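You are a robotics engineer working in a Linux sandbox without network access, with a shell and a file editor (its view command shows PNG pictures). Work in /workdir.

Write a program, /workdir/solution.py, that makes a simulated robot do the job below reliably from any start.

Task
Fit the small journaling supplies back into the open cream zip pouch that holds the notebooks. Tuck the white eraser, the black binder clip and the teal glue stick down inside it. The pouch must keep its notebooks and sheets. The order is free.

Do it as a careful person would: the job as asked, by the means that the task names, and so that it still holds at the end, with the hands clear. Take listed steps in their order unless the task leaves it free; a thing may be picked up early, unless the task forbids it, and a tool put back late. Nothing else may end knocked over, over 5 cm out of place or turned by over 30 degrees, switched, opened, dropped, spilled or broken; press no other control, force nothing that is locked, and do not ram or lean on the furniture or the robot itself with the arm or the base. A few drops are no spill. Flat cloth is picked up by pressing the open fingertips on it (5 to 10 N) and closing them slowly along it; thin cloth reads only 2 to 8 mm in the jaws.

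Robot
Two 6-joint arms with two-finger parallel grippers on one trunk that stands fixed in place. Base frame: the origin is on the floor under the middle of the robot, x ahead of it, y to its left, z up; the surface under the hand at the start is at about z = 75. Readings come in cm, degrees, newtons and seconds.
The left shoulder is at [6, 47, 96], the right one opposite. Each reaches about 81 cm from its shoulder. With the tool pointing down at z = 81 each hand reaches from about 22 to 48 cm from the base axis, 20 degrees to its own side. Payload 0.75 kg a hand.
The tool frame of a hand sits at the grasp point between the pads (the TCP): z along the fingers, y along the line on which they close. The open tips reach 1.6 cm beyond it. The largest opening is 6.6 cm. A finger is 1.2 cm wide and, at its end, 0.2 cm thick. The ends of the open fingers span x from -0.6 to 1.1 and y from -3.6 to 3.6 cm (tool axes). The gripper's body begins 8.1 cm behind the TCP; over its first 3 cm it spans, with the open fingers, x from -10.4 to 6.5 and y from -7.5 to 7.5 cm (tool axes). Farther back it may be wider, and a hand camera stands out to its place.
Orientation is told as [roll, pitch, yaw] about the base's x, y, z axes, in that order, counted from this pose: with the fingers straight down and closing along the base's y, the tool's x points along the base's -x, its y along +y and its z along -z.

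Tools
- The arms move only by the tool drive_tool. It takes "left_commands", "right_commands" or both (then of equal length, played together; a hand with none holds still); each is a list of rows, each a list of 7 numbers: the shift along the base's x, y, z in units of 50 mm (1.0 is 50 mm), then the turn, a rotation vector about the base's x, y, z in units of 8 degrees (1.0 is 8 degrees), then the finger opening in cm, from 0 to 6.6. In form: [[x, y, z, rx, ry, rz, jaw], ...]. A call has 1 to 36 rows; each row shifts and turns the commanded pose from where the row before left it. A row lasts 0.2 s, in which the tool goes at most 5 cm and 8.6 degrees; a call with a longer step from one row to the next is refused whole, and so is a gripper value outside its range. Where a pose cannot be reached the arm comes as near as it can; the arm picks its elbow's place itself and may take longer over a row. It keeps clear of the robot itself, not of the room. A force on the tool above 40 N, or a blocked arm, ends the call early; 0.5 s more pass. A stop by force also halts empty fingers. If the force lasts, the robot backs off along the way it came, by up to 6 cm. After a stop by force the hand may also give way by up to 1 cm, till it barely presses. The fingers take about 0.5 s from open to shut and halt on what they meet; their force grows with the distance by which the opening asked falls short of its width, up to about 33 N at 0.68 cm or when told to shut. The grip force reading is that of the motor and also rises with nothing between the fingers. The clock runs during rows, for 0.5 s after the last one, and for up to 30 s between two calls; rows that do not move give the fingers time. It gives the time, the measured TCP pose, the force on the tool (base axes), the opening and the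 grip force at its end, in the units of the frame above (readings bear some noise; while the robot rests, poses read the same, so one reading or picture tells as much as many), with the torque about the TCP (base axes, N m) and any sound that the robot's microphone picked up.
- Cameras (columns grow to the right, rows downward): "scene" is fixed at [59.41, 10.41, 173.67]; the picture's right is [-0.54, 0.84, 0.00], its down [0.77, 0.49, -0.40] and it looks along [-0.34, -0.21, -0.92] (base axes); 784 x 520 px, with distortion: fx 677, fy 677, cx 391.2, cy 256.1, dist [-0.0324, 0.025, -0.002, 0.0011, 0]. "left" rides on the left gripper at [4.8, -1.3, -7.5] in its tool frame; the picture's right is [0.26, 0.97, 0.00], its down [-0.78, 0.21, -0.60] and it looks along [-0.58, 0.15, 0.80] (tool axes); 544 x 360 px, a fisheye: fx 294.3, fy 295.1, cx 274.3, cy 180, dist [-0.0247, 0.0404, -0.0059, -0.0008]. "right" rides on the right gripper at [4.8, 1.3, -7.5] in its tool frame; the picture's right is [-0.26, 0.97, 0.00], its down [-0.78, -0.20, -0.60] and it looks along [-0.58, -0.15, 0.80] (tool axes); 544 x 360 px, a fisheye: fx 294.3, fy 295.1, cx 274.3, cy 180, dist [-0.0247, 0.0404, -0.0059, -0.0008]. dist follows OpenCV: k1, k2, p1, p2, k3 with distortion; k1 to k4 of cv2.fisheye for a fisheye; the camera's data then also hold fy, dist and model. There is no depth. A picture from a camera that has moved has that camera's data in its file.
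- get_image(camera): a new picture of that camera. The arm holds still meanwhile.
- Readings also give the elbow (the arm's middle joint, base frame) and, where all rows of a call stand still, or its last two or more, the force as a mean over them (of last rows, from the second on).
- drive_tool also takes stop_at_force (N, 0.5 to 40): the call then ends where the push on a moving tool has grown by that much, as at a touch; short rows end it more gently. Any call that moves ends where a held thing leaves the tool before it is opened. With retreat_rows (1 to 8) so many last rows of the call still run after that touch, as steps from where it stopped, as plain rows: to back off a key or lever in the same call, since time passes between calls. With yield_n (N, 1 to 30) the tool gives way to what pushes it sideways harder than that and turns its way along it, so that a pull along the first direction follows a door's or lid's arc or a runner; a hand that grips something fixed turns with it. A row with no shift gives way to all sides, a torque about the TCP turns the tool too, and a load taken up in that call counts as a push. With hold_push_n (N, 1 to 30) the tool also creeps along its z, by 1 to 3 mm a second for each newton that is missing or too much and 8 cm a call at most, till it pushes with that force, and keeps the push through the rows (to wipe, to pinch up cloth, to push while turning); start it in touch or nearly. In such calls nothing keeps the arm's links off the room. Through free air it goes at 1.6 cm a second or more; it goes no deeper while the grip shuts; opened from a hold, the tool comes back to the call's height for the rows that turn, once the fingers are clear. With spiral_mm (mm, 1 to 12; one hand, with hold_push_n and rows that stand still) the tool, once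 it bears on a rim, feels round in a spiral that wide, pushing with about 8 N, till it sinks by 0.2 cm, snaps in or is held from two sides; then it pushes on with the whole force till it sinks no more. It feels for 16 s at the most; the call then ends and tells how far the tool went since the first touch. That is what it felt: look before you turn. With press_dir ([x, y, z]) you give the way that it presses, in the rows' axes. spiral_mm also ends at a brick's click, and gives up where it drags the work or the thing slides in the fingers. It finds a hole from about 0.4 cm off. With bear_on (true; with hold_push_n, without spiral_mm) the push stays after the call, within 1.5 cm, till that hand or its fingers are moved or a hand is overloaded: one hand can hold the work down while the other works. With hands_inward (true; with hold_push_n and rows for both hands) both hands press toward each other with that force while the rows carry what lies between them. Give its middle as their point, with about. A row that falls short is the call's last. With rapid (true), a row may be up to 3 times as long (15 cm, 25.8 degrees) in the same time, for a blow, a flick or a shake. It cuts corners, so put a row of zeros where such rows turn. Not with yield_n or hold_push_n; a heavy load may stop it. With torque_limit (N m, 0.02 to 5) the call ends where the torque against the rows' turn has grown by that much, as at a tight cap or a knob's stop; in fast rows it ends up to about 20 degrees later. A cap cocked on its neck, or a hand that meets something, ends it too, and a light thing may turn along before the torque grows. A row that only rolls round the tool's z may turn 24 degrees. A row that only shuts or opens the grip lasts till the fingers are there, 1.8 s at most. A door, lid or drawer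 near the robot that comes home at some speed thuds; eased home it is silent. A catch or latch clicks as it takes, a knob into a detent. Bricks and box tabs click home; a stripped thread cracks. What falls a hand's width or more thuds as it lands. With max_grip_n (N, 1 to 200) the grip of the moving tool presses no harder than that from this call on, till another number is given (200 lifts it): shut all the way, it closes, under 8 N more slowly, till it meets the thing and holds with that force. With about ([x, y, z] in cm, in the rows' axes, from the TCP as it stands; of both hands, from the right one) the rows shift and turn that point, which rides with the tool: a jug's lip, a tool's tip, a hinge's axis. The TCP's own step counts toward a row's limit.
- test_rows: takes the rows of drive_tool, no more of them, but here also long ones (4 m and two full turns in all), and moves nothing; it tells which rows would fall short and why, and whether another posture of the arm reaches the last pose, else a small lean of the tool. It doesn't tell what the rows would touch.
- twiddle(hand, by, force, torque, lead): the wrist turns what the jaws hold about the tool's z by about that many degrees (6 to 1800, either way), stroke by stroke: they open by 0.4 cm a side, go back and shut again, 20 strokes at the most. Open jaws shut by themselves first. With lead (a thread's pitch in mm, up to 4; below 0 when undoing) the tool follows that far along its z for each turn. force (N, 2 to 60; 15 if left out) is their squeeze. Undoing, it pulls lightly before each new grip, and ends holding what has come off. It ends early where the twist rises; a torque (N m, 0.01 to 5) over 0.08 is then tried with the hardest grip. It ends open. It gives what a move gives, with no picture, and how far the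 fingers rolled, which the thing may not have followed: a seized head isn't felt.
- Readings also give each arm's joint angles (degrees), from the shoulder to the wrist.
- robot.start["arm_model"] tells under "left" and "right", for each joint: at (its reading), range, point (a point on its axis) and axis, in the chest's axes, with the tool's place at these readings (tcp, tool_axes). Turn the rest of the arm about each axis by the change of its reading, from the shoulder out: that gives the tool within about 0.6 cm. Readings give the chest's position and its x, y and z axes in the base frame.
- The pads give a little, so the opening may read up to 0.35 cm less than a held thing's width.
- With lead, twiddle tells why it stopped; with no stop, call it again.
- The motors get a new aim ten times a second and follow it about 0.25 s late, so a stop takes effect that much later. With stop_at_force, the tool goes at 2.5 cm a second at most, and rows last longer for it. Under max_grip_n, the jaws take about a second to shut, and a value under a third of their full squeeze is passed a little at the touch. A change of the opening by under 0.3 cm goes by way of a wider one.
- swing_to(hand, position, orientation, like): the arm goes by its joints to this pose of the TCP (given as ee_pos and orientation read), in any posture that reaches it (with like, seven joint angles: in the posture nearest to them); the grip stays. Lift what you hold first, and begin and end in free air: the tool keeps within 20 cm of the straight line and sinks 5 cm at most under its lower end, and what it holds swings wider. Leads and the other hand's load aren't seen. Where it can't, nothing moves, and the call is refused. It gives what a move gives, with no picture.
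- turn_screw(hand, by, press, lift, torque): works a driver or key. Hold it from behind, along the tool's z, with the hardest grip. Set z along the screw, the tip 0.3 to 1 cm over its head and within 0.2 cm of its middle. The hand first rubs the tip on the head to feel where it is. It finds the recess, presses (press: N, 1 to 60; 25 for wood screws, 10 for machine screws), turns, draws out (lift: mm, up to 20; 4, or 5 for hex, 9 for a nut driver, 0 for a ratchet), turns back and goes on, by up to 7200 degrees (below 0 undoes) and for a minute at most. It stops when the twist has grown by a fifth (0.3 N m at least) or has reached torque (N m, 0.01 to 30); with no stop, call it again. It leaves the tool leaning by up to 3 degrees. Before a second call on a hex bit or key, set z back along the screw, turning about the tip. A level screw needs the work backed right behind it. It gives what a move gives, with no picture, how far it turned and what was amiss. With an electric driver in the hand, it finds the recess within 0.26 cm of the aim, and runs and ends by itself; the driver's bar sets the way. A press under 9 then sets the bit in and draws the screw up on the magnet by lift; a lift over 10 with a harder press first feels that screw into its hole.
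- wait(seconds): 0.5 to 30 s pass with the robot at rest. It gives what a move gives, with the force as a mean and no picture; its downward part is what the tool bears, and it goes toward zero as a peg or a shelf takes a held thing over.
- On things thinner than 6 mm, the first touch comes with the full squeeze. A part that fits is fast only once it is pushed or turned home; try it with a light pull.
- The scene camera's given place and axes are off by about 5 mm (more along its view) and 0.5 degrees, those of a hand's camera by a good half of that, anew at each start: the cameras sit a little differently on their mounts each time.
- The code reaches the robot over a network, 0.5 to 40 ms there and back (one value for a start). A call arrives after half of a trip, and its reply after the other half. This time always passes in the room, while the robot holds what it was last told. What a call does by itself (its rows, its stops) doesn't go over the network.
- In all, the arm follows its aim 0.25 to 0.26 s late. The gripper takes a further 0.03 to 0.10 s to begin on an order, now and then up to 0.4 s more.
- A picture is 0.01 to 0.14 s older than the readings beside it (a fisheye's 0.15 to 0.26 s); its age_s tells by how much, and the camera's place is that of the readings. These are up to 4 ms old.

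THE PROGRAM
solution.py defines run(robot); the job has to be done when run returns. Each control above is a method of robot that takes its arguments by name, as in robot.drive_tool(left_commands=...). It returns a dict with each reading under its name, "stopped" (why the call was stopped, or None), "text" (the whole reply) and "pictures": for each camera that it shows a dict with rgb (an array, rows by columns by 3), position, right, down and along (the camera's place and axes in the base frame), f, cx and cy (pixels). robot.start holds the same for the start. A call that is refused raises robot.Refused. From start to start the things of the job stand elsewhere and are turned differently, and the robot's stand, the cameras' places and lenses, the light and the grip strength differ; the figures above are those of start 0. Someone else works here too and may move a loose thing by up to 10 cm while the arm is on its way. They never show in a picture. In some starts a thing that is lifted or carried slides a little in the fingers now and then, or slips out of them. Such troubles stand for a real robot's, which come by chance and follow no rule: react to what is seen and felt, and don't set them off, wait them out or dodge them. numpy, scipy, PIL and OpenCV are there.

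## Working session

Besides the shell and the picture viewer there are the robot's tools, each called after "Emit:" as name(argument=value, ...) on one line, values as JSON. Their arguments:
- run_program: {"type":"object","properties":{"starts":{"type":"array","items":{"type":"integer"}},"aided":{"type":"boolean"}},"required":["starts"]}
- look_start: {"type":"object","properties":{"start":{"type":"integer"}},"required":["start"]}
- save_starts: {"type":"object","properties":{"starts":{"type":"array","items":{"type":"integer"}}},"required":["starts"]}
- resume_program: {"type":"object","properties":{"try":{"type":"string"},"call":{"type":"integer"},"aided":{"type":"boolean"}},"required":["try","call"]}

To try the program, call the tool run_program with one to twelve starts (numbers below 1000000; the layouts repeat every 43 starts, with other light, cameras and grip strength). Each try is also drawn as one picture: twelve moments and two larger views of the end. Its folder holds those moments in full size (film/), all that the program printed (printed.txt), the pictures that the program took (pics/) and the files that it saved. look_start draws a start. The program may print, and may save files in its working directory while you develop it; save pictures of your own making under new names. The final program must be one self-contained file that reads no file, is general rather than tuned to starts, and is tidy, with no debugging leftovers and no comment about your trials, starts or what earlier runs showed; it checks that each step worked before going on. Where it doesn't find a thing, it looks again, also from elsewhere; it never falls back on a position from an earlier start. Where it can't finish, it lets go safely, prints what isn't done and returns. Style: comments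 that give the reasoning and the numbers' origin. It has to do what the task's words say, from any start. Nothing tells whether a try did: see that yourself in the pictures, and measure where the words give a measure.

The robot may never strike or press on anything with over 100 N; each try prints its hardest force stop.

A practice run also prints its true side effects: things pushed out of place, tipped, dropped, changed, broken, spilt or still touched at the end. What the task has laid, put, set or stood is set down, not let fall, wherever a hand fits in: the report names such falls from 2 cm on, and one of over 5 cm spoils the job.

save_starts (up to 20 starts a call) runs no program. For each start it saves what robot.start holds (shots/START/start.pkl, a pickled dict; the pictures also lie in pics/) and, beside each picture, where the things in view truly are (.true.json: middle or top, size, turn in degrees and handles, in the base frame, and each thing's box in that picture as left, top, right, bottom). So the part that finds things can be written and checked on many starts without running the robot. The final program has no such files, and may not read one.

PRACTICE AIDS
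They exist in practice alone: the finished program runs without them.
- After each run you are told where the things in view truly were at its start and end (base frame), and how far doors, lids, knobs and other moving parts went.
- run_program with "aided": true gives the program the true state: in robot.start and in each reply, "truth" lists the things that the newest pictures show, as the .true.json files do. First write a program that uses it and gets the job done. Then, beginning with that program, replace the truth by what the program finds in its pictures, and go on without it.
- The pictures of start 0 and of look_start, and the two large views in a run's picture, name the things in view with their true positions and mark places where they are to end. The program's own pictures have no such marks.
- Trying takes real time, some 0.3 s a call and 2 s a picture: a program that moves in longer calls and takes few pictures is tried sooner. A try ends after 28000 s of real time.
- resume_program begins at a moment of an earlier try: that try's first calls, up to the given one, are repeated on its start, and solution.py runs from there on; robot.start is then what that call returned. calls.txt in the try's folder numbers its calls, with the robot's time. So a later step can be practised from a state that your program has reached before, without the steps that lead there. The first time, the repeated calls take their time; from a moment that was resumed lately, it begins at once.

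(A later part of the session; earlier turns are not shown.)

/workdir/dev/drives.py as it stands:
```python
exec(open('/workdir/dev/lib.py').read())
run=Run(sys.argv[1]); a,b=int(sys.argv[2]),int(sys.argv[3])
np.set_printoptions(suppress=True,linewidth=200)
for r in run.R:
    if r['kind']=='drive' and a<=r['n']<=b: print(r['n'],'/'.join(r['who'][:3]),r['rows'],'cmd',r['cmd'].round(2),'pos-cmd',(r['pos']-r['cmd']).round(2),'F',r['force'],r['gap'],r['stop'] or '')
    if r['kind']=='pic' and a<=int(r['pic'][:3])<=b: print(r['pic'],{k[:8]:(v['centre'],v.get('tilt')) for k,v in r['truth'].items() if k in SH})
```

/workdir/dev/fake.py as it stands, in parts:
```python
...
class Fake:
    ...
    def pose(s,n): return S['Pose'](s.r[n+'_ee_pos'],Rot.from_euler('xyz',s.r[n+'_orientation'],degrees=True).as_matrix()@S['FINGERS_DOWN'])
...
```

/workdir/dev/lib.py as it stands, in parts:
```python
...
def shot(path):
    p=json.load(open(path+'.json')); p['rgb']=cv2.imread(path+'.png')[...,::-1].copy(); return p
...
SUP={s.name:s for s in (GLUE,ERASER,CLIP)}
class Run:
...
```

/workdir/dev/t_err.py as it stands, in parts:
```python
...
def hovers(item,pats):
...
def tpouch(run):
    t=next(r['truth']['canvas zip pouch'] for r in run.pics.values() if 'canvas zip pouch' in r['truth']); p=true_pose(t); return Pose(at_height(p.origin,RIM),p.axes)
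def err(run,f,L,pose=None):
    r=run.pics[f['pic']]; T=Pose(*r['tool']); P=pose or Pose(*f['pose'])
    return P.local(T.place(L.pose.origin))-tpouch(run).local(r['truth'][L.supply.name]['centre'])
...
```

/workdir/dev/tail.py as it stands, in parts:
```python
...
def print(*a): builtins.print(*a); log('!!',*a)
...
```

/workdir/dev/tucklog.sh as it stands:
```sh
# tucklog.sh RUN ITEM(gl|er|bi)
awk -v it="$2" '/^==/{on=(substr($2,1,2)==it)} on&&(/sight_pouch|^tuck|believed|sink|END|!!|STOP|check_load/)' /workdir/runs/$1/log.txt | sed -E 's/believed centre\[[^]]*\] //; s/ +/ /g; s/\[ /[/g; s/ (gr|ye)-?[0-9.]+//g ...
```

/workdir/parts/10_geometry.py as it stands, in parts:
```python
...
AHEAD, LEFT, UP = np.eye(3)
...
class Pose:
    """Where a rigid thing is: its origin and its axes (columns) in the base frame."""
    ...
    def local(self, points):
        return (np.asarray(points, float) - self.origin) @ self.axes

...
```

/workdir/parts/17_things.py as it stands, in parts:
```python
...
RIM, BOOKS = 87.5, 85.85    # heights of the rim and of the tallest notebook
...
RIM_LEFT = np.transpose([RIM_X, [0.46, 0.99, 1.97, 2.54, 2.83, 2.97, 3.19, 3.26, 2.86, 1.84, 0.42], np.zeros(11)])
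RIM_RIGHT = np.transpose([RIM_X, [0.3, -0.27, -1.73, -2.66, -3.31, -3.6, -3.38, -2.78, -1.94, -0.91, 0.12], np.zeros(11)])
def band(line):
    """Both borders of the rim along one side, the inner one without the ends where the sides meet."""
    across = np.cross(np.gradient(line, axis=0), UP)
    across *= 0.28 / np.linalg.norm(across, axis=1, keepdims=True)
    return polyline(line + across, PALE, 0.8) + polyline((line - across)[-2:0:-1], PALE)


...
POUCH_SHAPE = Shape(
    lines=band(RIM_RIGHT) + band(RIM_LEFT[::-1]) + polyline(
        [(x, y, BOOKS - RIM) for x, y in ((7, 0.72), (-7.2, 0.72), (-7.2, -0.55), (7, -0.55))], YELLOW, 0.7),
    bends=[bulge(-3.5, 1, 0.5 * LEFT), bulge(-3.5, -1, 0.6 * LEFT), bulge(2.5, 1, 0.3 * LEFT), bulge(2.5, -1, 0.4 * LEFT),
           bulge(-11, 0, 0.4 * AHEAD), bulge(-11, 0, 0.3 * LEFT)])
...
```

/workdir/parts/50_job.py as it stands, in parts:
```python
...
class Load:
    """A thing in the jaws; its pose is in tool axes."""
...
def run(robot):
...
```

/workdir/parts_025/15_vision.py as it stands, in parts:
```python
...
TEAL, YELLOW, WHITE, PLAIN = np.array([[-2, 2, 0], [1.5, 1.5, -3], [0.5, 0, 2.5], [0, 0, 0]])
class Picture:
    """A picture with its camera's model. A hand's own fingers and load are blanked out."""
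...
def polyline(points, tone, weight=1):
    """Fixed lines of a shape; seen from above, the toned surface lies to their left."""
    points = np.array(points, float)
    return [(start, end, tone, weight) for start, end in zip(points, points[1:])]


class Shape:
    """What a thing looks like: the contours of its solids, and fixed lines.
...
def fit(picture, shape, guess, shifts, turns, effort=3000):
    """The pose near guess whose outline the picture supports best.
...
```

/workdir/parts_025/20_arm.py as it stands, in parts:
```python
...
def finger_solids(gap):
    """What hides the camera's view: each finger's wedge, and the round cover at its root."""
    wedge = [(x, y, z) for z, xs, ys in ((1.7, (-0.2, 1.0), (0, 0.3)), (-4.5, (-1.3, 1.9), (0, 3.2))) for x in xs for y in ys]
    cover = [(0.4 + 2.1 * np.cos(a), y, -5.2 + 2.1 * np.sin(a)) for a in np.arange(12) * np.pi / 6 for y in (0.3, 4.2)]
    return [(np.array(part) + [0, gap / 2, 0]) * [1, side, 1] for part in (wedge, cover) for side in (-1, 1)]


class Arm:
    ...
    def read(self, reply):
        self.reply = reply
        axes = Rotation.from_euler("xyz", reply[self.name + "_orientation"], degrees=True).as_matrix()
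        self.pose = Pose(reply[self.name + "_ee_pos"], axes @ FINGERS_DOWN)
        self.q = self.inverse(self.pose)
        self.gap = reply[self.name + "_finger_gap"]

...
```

View /workdir/view/m.png

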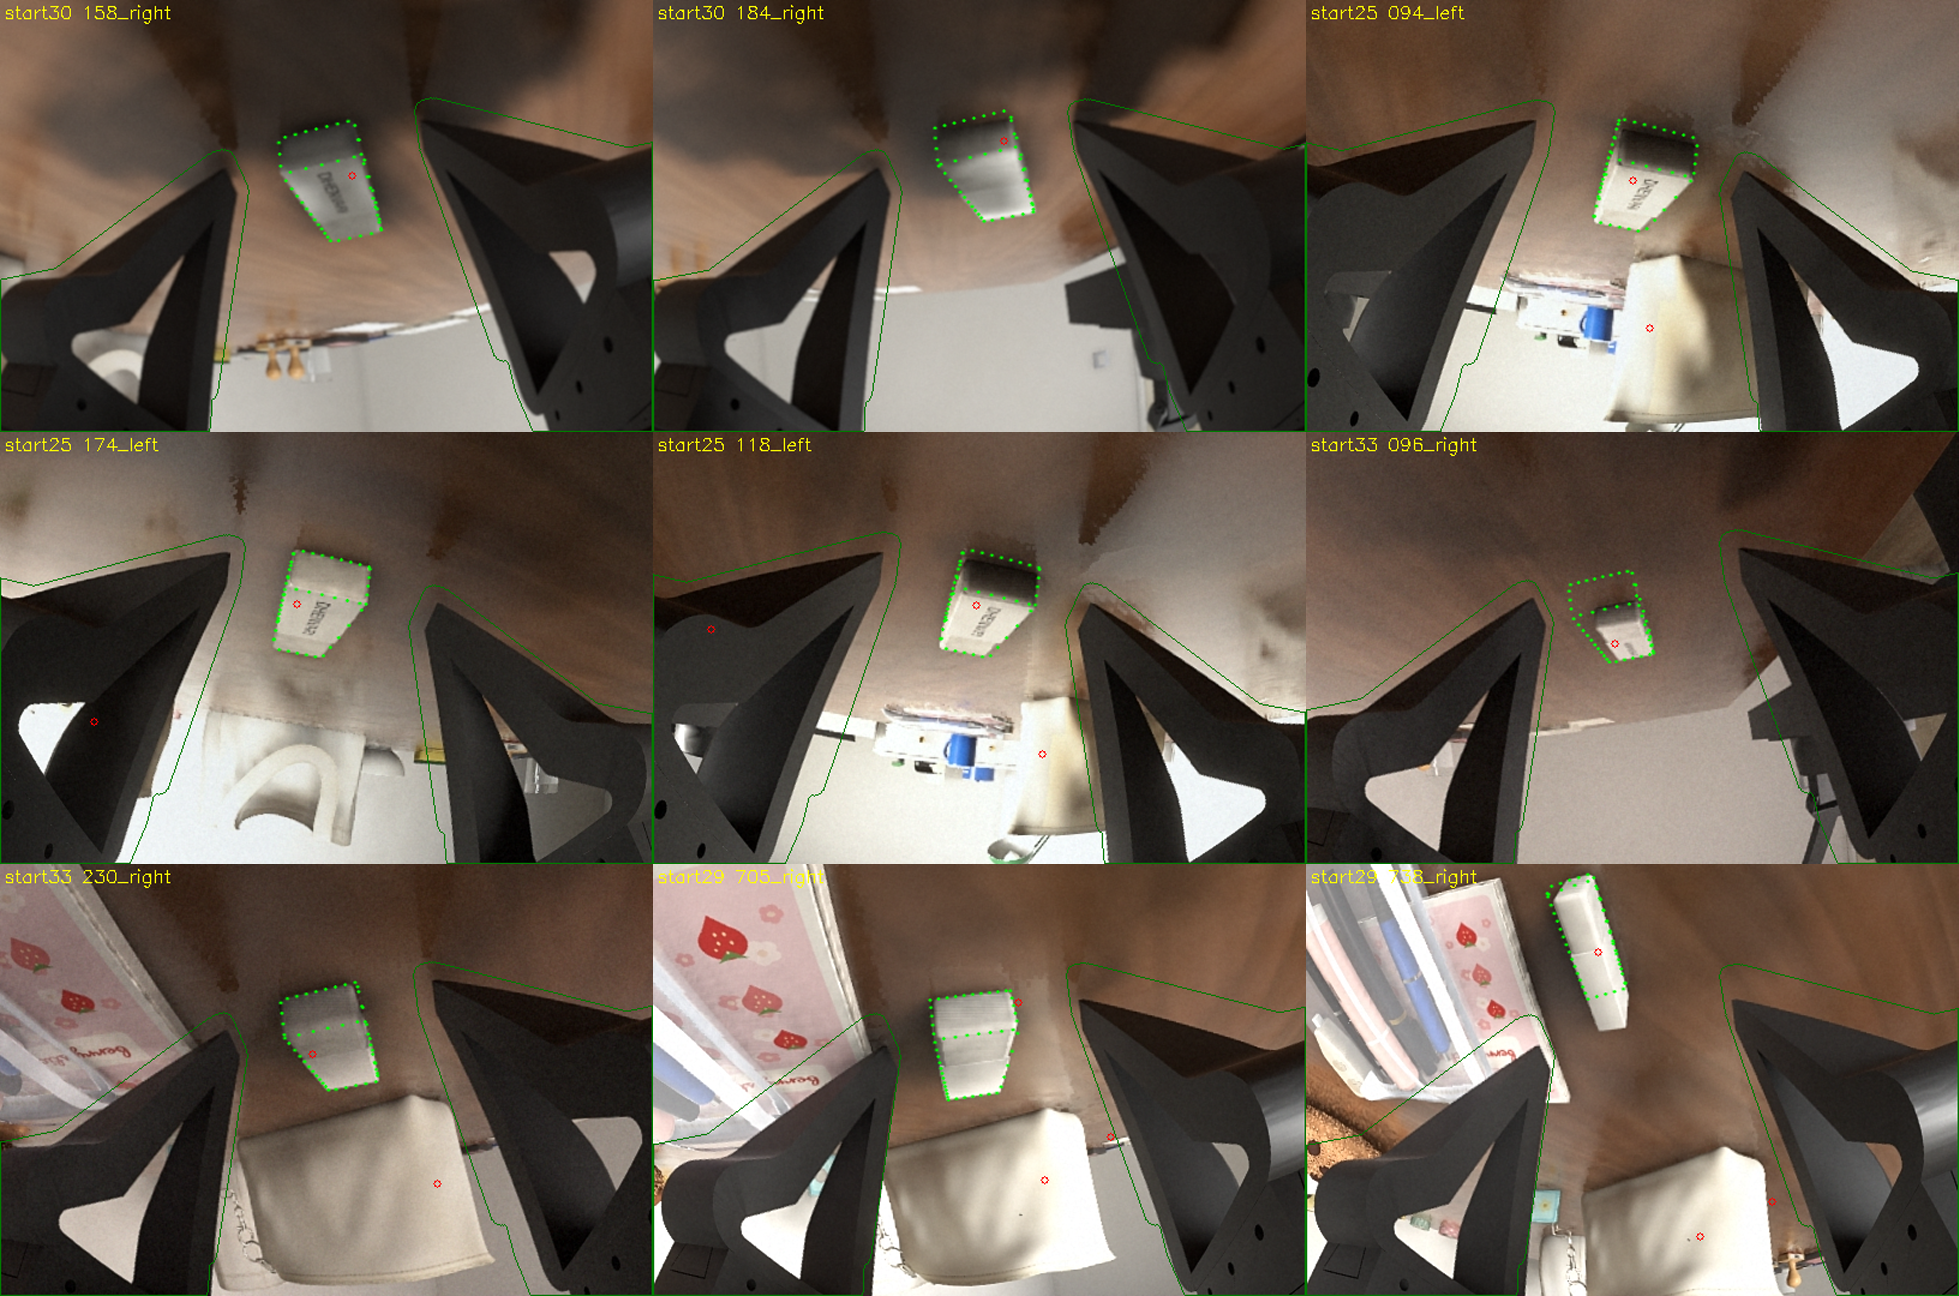

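```bash
cd /workdir && python dev/drives.py 026_start33 13 19 | cut -c1-170; python dev/drives.py 026_start29 168 180 | cut -c1-170; sh dev/tucklog.sh 026_start29 gl | cut -c1-150 | head -50; grep "END\|gone" runs/026_start21/log.txt runs/026_start38/log.txt runs/026_start25/log.txt runs/026_start30/log.txt runs/026_start32/log.txt| cut -c14-210
```

```text
13 follow/line/g 9 cmd [48.98  9.1  84.01] pos-cmd [-0.01 -0.35 -0.15] F [-1.5 -4.5  4.3] 6.6 
014_right {'glue sti': ([49.3, 8.5, 79.8], 0), 'canvas z': ([67.1, -15.5, 80.8], None), 'eraser': ([32.5, -3.9, 75.6], 0), 'binder c': ([30.6, -16.7, 75.8], 0)}
15 follow/line/g 3 cmd [49.39  9.26 84.65] pos-cmd [-0.24 -0.33 -0.5 ] F [-12.9 -21.3   3.8] 6.6 
16 <genexpr>/set_jaws/take 1 cmd [49.39  9.26 84.65] pos-cmd [-0.16 -0.35 -0.49] F [ -6.7 -10.2   3.8] 2.26 
17 follow/line/g 4 cmd [49.52  9.47 90.54] pos-cmd [-0.45 -0.59 -3.71] F [-1.  -0.5 -8.7] 0.0 
18 <genexpr>/set_jaws/recover 1 cmd [49.52  9.47 90.54] pos-cmd [-0.35 -0.57 -3.33] F [ 9.7 13.6 -5.9] 1.5 
19 follow/line/g 4 cmd [49.43  9.37 96.12] pos-cmd [-0.14 -0.25 -3.57] F [ 2.2  2.  -7.2] 1.5 
168 follow/line/g 7 cmd [45.36 -9.53 78.18] pos-cmd [-0.61 -0.58  0.  ] F [-11.8  -9.8   6.1] 6.3 
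169_right {'glue sti': ([44.0, -5.4, 76.3], 90), 'canvas z': ([67.2, -5.5, 80.8], None), 'eraser': ([32.9, -11.4, 75.6], 0), 'binder c': ([26.5, -22.4, 75.8], 0)}
170 follow/bob/g 1 cmd [45.32 -9.57 78.02] pos-cmd [-0.56 -0.53  0.04] F [-12.2  -9.1   7.1] 6.3 
171 follow/bob/g 1 cmd [45.27 -9.6  77.86] pos-cmd [-0.47 -0.42  0.14] F [-12.9  -8.8   5.3] 6.3 
172 follow/bob/g 1 cmd [45.23 -9.63 77.7 ] pos-cmd [-0.46 -0.36  0.21] F [-6.9 -4.8  5.3] 6.3 
173 follow/bob/g 1 cmd [45.18 -9.66 77.55] pos-cmd [-0.41 -0.31  0.29] F [-6.1 -5.5  6.7] 6.3 
174 follow/bob/g 1 cmd [45.13 -9.7  77.39] pos-cmd [-0.33 -0.22  0.45] F [-2.8 -3.3  7.8] 6.3 
175 follow/bob/g 1 cmd [45.13 -9.7  77.39] pos-cmd [-0.32 -0.22  0.45] F [-3.1 -4.3  8.4] 6.3 
176 <genexpr>/set_jaws/take 1 cmd [45.13 -9.7  77.39] pos-cmd [-0.38 -0.23  0.37] F [-7.7 -5.8  6.6] 2.36 
177 follow/line/g 4 cmd [45.3  -9.52 82.3 ] pos-cmd [-0.78 -0.57 -1.75] F [ 6.3  4.5 -9.1] 0.0 
178 <genexpr>/set_jaws/recover 1 cmd [45.3  -9.52 82.3 ] pos-cmd [-0.76 -0.46 -1.67] F [10.6  8.1 -8.2] 1.49 
179 follow/line/g 7 cmd [45.12 -9.71 94.1 ] pos-cmd [-0.56 -0.3  -2.13] F [-2.6 -0.7 -9.7] 1.49 
180 follow/swing/park 15 cmd [  3.42 -28.43 107.8 ] pos-cmd [-0.23  0.3   0.46] F [-0.9 10.1  7.1] 1.49 
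 021_right sight_pouch ca q0.46 r0.00 v0.41 d[1.3 -1.1 -0.7] w[-1. 1. -1.]
 023_right sight_pouch ca q0.44 r0.00 v1.00 d[0.3 -0.2 1.1] w[1. 1. 0.]
 025_right check_load foot[-7.6 0.1 4.5] tilt59 lean1
 025_right sight_pouch ca q0.31 r0.00 v0.22 d[-0.9 -1.1 0.5] w[-0. 0. 0.]
tuck right q[30. 51. 43. 40. 38. 131.] tilt59 foot[-7.6 0.1 4.5]
 foot[-3.6 1.3 87.5] | gl[-3.7 2. 92.7] t6 [87.7, 97.7] kr-2.7
 foot[-6.2 0.2 88.3] | gl[-6.5 0.9 93.5] t6 [88.5, 98.5] kr-2.7
FREE> foot[-6.3 0.2 87.3] | gl[-6.6 0.9 92.5] t6 [87.5, 97.5] kr-2.7
 foot[-8.2 0.2 86.4] | gl[-8.6 1.1 91.7] t6 [86.7, 96.7] kr-2.7
FREE> foot[-8.3 0.2 85.3] | gl[-8.7 1. 90.6] t6 [85.6, 95.6] kr-2.7
hit> foot[-7.8 0.8 85.3] | gl[-8.5 1.4 90.6] t6 [85.6, 95.6] kr-2.5
hit> foot[-7.3 0.3 83.5] | gl[-8.2 0.4 90.7] t11 [85.6, 95.7] kr-3.0
hit> foot[-7. 0.1 83.5] | gl[-7.9 0.2 90.7] t9 [85.6, 95.7] kr-3.0
 END gl[-28. 2.7 76.3] t90 [74.7, 77.8] | er[-33.1 -10.4 75.6] t0 [75.0, 76.2] | bi[-38. -22.2 75.8] t0 [75.0, 76.7] [67.2, -5.5, 80.8]
!! glue stick: its cap does not show in the pouch
hit>hit>!! glue stick: it is no longer where it was
FREE>!! glue stick: it slipped out of the fingers
hit> 207_right sight_pouch ca q0.57 r0.00 v0.39 d[1.4 -2.1 0.1] w[1. 2. -4.]
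 209_right sight_pouch ca q0.53 r0.00 v1.00 d[0.2 -0.3 1.2] w[1. 0. -1.]
 211_right check_load foot[-7.1 0. 5.1] tilt58 lean0
 211_right sight_pouch ca q0.34 r0.00 v0.21 d[-1.2 -0.5 -0.4] w[0. 1. -1.]
tuck right q[29. 46. 51. 44. 37. 125.] tilt58 foot[-7.1 0. 5.1]
 foot[-3.9 1. 88.3] | gl[-4.3 1.3 93.3] t6 [88.3, 98.3] kr-2.7
 foot[-6.3 0.2 88.2] | gl[-6.8 0.6 93.2] t6 [88.2, 98.2] kr-2.7
FREE> foot[-6.4 0.2 87.4] | gl[-7.1 0.7 92.4] t6 [87.4, 97.4] kr-2.7
 foot[-8.3 0.1 86.4] | gl[-9. 0.6 91.4] t5 [86.4, 96.4] kr-2.6
FREE> foot[-8.4 0.1 85.1] | gl[-9.2 0.6 90.1] t6 [85.1, 95.1] kr-2.6
FREE> foot[-7.6 0.2 79.3] | gl[-8.7 0.7 83.9] t6 [78.9, 88.9] kr-2.6
 END gl[-8.4 0.2 80.9] t2 [76.0, 85.8] | er[-33.1 -10.4 75.6] t0 [75.0, 76.2] | bi[-38. -22.2 75.8] t0 [75.0, 76.7] [67.0, -5.5, 80.7]
t21/log.txt:   gone True 1.39
t21/log.txt:  END gl[-8.4  0.1 81.2] t2 [76.3, 86.1] | er[-33.3 -13.5  75.6] t0 [75.0, 76.2] | bi[-38.8 -28.5  75.8] t0 [75.0, 76.7] [67.0, -5.5, 80.7]
t21/log.txt:   gone True 2.54
t21/log.txt:  END gl[-8.3 -0.3 80.9] t7 [75.9, 85.9] | er[-11.3 -13.1  75.6] t0 [75.0, 76.2] | bi[-2.6 -4.1 82.7] t72 [79.9, 85.6] [66.9, -5.8, 80.6]
t21/log.txt:   gone True 1.06
t21/log.txt:  END gl[-8.3 -0.5 81. ] t8 [76.0, 86.0] | er[-0.8 -3.2 79.2] t96 [76.3, 82.0] | bi[-3.  -4.7 79.8] t99 [78.0, 81.5] [66.8, -6.1, 80.6]
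t38/log.txt:   gone True 1.13
t38/log.txt:  END gl[-8.2  0.1 80.8] t3 [75.9, 85.7] | er[-22.3  16.3  75.6] t0 [75.0, 76.2] | bi[-35.4  -8.4  75.8] t0 [75.0, 76.7] [67.1, -5.5, 80.6]
t38/log.txt:   gone True 1.04
t38/log.txt:  END gl[-8.2 -0.3 80.9] t8 [75.9, 85.9] | er[-1.8 -2.9 76.9] t90 [75.7, 78.2] | bi[-35.4  -8.4  75.8] t0 [75.0, 76.7] [67.0, -5.8, 80.6]
t38/log.txt:   gone True 2.17
t38/log.txt:  END gl[-8.2 -0.2 80.9] t7 [75.9, 85.9] | bi[-3.6 -3.3 85.7] t56 [82.7, 88.7] [67.1, -5.8, 80.6]
t25/log.txt:   gone True 1.41
t25/log.txt:  END gl[-8.4 -0.  81. ] t0 [76.2, 85.9] | er[-17.1  11.9  75.6] t0 [75.0, 76.2] | bi[-36.8  -1.2  75.8] t0 [75.0, 76.7] [62.0, 4.5, 80.7]
t25/log.txt:   gone True 1.18
t25/log.txt:  END gl[-8.4  0.1 81. ] t1 [76.2, 85.9] | er[ 1.8 -2.9 79.6] t90 [76.5, 82.7] | bi[-36.8  -1.2  75.8] t0 [75.0, 76.7] [61.9, 4.5, 80.7]
t25/log.txt:   gone True 2.17
t25/log.txt:  END gl[-8.3 -0.3 80.9] t5 [76.0, 85.9] | bi[-3.  -2.5 83.9] t87 [80.8, 87.1] [61.9, 4.5, 80.6]
t30/log.txt:   gone True 1.4
t30/log.txt:  END gl[-8.1 -0.1 81. ] t0 [76.2, 85.9] | er[-36.8   4.   75.6] t0 [75.0, 76.2] | bi[-35.4 -13.9  75.8] t0 [75.0, 76.7] [62.3, -0.5, 80.7]
t30/log.txt:   gone False 3.13
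t30/log.txt:  END gl[-8.  -1.1 80.7] t11 [75.7, 85.7] | er[-32.8  10.7  78.1] t90 [75.0, 81.2] | bi[-1.6 -3.6 78. ] t90 [74.9, 81.0] [62.0, -1.4, 80.5]
t32/log.txt:   gone True 1.41
t32/log.txt:  END gl[-7.9  0.2 80.8] t2 [75.9, 85.7] | er[-20.5  -6.1  75.6] t0 [75.0, 76.2] | bi[-33.2 -22.2  75.8] t0 [75.0, 76.7] [67.4, -5.6, 80.6]
t32/log.txt:   gone False 3.18
t32/log.txt:  END gl[-7.9 -0.7 80.7] t12 [75.6, 85.8] | er[-20.3  -5.7  75.6] t0 [75.0, 76.2] | bi[-3.4 -3.3 77.7] t90 [74.6, 80.8] [67.2, -6.0, 80.6]
t32/log.txt:   gone True 1.18
t32/log.txt:  END gl[-8.  -0.8 80.7] t13 [75.6, 85.8] | er[ 1.5 -3.1 79.5] t91 [76.3, 82.7] | bi[-2.7 -3.4 77. ] t95 [74.2, 79.9] [67.2, -6.2, 80.5]
```

```bash
cd /workdir && sh dev/tucklog.sh 026_start21 bi | cut -c1-150 | tail -24; sh dev/tucklog.sh 026_start38 bi | cut -c1-150 | tail -16; sed -n '/STOP 193/,+14p' runs/026_start30/log.txt | cut -c1-150
```

```text
 425_right sight_pouch ca q0.59 r0.00 v0.72 d[0.8 -0. 0.7] w[0. 1. -2.]
 427_right sight_pouch ca q0.50 r0.00 v1.00 d[-0.2 -0.6 0.1] w[-1. 1. -1.]
 429_right check_load foot[-3.1 -0.1 4.8] tilt53 lean-3
 429_right sight_pouch ca q0.27 r0.00 v0.27 d[-0.2 0.1 0.4] w[0. 0. 1.]
!! binder clip: the pouch does not show clearly
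 434_right sight_pouch ca q0.56 r0.00 v0.77 d[1.2 0.1 0.5] w[1. 0. -3.]
 436_right sight_pouch ca q0.54 r0.00 v1.00 d[0.1 -0.6 0.2] w[-1. 0. -2.]
 438_right check_load foot[-3.6 -0.1 4.8] tilt54 lean-2
 438_right sight_pouch ca q0.32 r0.00 v0.24 d[-0.5 0.5 -0. ] w[-0. 0. 1.]
tuck right q[26. 44. 60. 54. 44. 88.] tilt54 foot[-3.6 -0.1 4.8]
 foot[-4.3 -0.5 88.4] | bi[-6. -1.3 91.9] t80 [88.8, 95.0] kr-2.7
 foot[-1.3 -1.3 88. ] | bi[-3. -2.1 91.5] t80 [88.4, 94.6] kr-2.7
hit> foot[-1.6 -1.5 84.6] | bi[-3.1 -2.3 88.2] t79 [85.1, 91.3] kr-2.7
 foot[-1.6 -1.6 85. ] | bi[-3.2 -2.4 88.5] t78 [85.4, 91.6] kr-2.7
 foot[-1.3 -3.1 85.1] | bi[-3. -3.9 88.6] t80 [85.5, 91.7] kr-3.3
FREE> foot[-1.4 -3.2 83.9] | bi[-3.2 -4.1 87.5] t80 [84.4, 90.6] kr-2.9
FREE> foot[-0.8 -3.3 80.8] | bi[-2.7 -4.2 84.3] t80 [81.2, 87.4] kr-3.2
 END gl[-8.3 -0.3 80.9] t7 [75.9, 85.9] | er[-11.3 -13.1 75.6] t0 [75.0, 76.2] | bi[-2.6 -4.1 82.7] t72 [79.9, 85.6] [66.9, -5.8, 80.6]
!! binder clip: it went down outside the pouch
!! binder clip: it is not to be seen
!! binder clip: it is not to be seen
!! binder clip: it is not to be seen
!! binder clip: it is not to be seen
!! Not in the pouch: binder clip.
FREE> foot[-1.8 -1.8 83.5] | bi[-3.1 -2.9 86.5] t79 [83.4, 89.6] kr-3.6
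!! binder clip: the notebooks are not where they seemed
 595_right sight_pouch ca q0.60 r0.00 v0.65 d[-0.4 -0.3 -0.7] w[-1. -1. 0.]
 597_right sight_pouch ca q0.52 r0.00 v1.00 d[-0.1 -0.2 0.5] w[-0. -0. -0.]
 599_right check_load foot[-3.5 -0.1 5.1] tilt52 lean0
 599_right sight_pouch ca q0.33 r0.00 v0.24 d[0.1 0.2 -0. ] w[-0. -0. 1.]
tuck right q[28. 43. 62. 51. 41. 87.] tilt52 foot[-3.5 -0.1 5.1]
 foot[-4.5 -0.2 88.8] | bi[-6.2 -1.4 91.7] t81 [88.6, 94.9] kr-3.6
 foot[-1.1 -1.1 88.1] | bi[-2.7 -2.3 91. ] t81 [87.9, 94.1] kr-3.6
hit> foot[-1.4 -1.4 86. ] | bi[-2.9 -2.5 88.9] t80 [85.8, 92.0] kr-3.6
 foot[-1.5 -1.4 86.4] | bi[-3. -2.5 89.4] t80 [86.3, 92.5] kr-3.6
 foot[-1.5 -3.7 86.4] | bi[-3. -4.8 89.3] t82 [86.2, 92.4] kr-3.8
FREE> foot[-1.7 -3.8 85.1] | bi[-3.1 -5. 88. ] t81 [84.9, 91.1] kr-3.8
FREE> foot[-1.2 -3.6 82. ] | bi[-2.7 -4.8 85. ] t82 [81.8, 88.1] kr-3.5
 END gl[-8.2 -0.2 80.9] t7 [75.9, 85.9] | bi[-3.6 -3.3 85.7] t56 [82.7, 88.7] [67.1, -5.8, 80.6]
!! All three are in the pouch.
STOP 193 stopped in row 8 (right hand): the held thing left the tool; the commanded pose is now the measured one
!! eraser: it slipped out of the fingers
== eraser t=276.7
  198_scene find_pouch ca q0.47 r0.00 v1.00 d[-0.  0.  0.] w[0. 0. 0.]
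  198_scene cand er  true [31.0, 14.5, 78.1] 114.0
  201_left cand er  true [31.0, 14.5, 78.1] 114.0
  205_right cand er 0.40/0.33@[32 18]* true [31.0, 14.5, 78.1] 114.0
  209_left cand er 0.37/0.14@[33 13]* true [31.0, 14.5, 78.1] 114.0
  212_left cand er  true [31.0, 14.5, 78.1] 114.0
  216_right cand er 0.43/0.21@[34 18] true [31.0, 14.5, 78.1] 114.0
  220_left cand er  true [31.0, 14.5, 78.1] 114.0
  223_left cand er 0.39/0.17@[33 12]* true [31.0, 14.5, 78.1] 114.0
  226_left cand er  true [31.0, 14.5, 78.1] 114.0
  230_right cand er  true [31.0, 14.5, 78.1] 114.0
  234_left cand er  true [31.0, 14.5, 78.1] 114.0
```

```bash
cd /workdir && cat > dev/t_hover.py <<'EOF'
exec(open('/workdir/dev/t_err.py').read().split("if __name__")[0])
from multiprocessing import Pool
cv2.setNumThreads(1)
def shape(w,s):
    return Shape(lines=band(RIM_RIGHT)+band(RIM_LEFT[::-1])+polyline([(x,y,BOOKS-RIM) for x,y in ((7,0.72),(-7.2,0.72),(-7.2,-0.55),(7,-0.55))],YELLOW,w),
      bends=POUCH_SHAPE.bends[:6]+([lambda p:np.outer(p[:,2]>-1,s*LEFT)] if s else []))
V=[(0.7,0),(0.7,.6),(1.5,0),(1.5,.6),(2.5,.6)]
C=[(item,run.name,a,f,_pp) for item in ('bi','er','gl') for run,a,f,sup,L in hovers(item,['021','022','024','025','026']) for _pp in [(sup.name,L.pose.origin,L.pose.axes)]]
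def job(c):
    item,name,a,f,(sn,o,ax)=c; run=Run(name); r=run.pics[f['pic']]; T=Pose(*r['tool']); L=Load(SUP[sn],Pose(o,ax))
    P=Picture(shot(r['path']),map(T.place,finger_solids(r['gap'])+[L.corners])); out=[]
    y=r['truth'].get('yellow notebook'); dy=tpouch(run).local(y['centre'])[1]-0.0 if y else 0
    for w,s in V:
        seen=fit(P,shape(w,s),Pose(*f['guess']),0.7*np.eye(3),np.diag([1.5,1.5,2]),8000)
        out.append([*(err(run,f,L,seen.pose)+[0,dy,0]),seen.quality*max(.3,seen.in_view)/seen.in_view,seen.in_view])
    return item,name,f['pic'],np.array(out)
if __name__=='__main__':
    with Pool(2) as p: R=p.map(job,C)
    pickle.dump(R,open('/tmp/hover.pkl','wb')); np.set_printoptions(precision=2)
    for item in ('bi','er','gl'):
        A=np.array([o for i,n,k,o in R if i==item and abs(o[0,2])<2]); print(item,len(A))
        for j,v in enumerate(V): print(' ',v,'mean',A[:,j].mean(0),'std',A[:,j].std(0),'max|v|',np.sort(abs(A[:,j,1]))[-3:],'minq',np.sort(A[:,j,3])[:3])
EOF
time OMP_NUM_THREADS=1 python dev/t_hover.py
```

```text
bi 31
  (0.7, 0) mean [ 0.44  0.52 -0.28  0.44  0.27] std [ 0.55  0.58  0.63  0.09  0.07] max|v| [ 1.41  1.45  1.49] minq [ 0.25  0.26  0.28]
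  (0.7, 0.6) mean [ 0.42  0.51 -0.29  0.45  0.27] std [ 0.61  0.64  0.66  0.08  0.07] max|v| [ 1.53  1.76  1.89] minq [ 0.25  0.29  0.29]
  (1.5, 0) mean [ 0.42  0.46 -0.28  0.44  0.25] std [ 0.60  0.54  0.63  0.09  0.07] max|v| [ 1.31  1.33  1.50] minq [ 0.24  0.24  0.25]
  (1.5, 0.6) mean [ 0.39  0.48 -0.32  0.45  0.25] std [ 0.60  0.60  0.63  0.09  0.06] max|v| [ 1.46  1.70  1.83] minq [ 0.25  0.25  0.26]
  (2.5, 0.6) mean [ 0.31  0.51 -0.36  0.45  0.24] std [ 0.58  0.62  0.69  0.10  0.06] max|v| [ 1.42  1.83  1.89] minq [ 0.25  0.25  0.26]
er 23
  (0.7, 0) mean [ 0.33  0.05 -0.19  0.43  0.25] std [ 0.63  0.28  0.33  0.05  0.07] max|v| [ 0.47  0.60  0.65] minq [ 0.35  0.36  0.37]
  (0.7, 0.6) mean [ 0.32 -0.03 -0.26  0.44  0.25] std [ 0.66  0.28  0.31  0.05  0.07] max|v| [ 0.49  0.51  0.62] minq [ 0.37  0.39  0.39]
  (1.5, 0) mean [ 0.33 -0.04 -0.24  0.44  0.24] std [ 0.69  0.30  0.31  0.07  0.08] max|v| [ 0.50  0.61  0.66] minq [ 0.28  0.34  0.36]
  (1.5, 0.6) mean [ 0.25 -0.00 -0.23  0.45  0.25] std [ 0.65  0.34  0.36  0.06  0.08] max|v| [ 0.58  0.63  0.77] minq [ 0.29  0.35  0.41]
  (2.5, 0.6) mean [ 0.24 -0.02 -0.40  0.47  0.24] std [ 0.67  0.31  0.36  0.06  0.08] max|v| [ 0.60  0.62  0.65] minq [ 0.30  0.37  0.39]
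gl 27
  (0.7, 0) mean [ 0.19 -0.17  0.05  0.58  0.34] std [ 0.41  0.21  0.46  0.10  0.06] max|v| [ 0.41  0.61  0.73] minq [ 0.27  0.39  0.43]
  (0.7, 0.6) mean [ 0.14 -0.14 -0.00  0.58  0.34] std [ 0.41  0.24  0.56  0.10  0.06] max|v| [ 0.50  0.66  0.81] minq [ 0.23  0.41  0.43]
  (1.5, 0) mean [ 0.18 -0.17  0.04  0.55  0.32] std [ 0.35  0.21  0.48  0.08  0.06] max|v| [ 0.46  0.65  0.70] minq [ 0.28  0.45  0.47]
  (1.5, 0.6) mean [ 0.16 -0.15  0.07  0.56  0.32] std [ 0.36  0.24  0.45  0.08  0.07] max|v| [ 0.47  0.67  0.72] minq [ 0.29  0.44  0.49]
  (2.5, 0.6) mean [ 0.20 -0.23  0.03  0.52  0.31] std [ 0.37  0.25  0.54  0.09  0.07] max|v| [ 0.60  0.65  0.75] minq [ 0.24  0.37  0.44]
real	1m53.160s
user	3m19.408s
sys	0m6.553s
```

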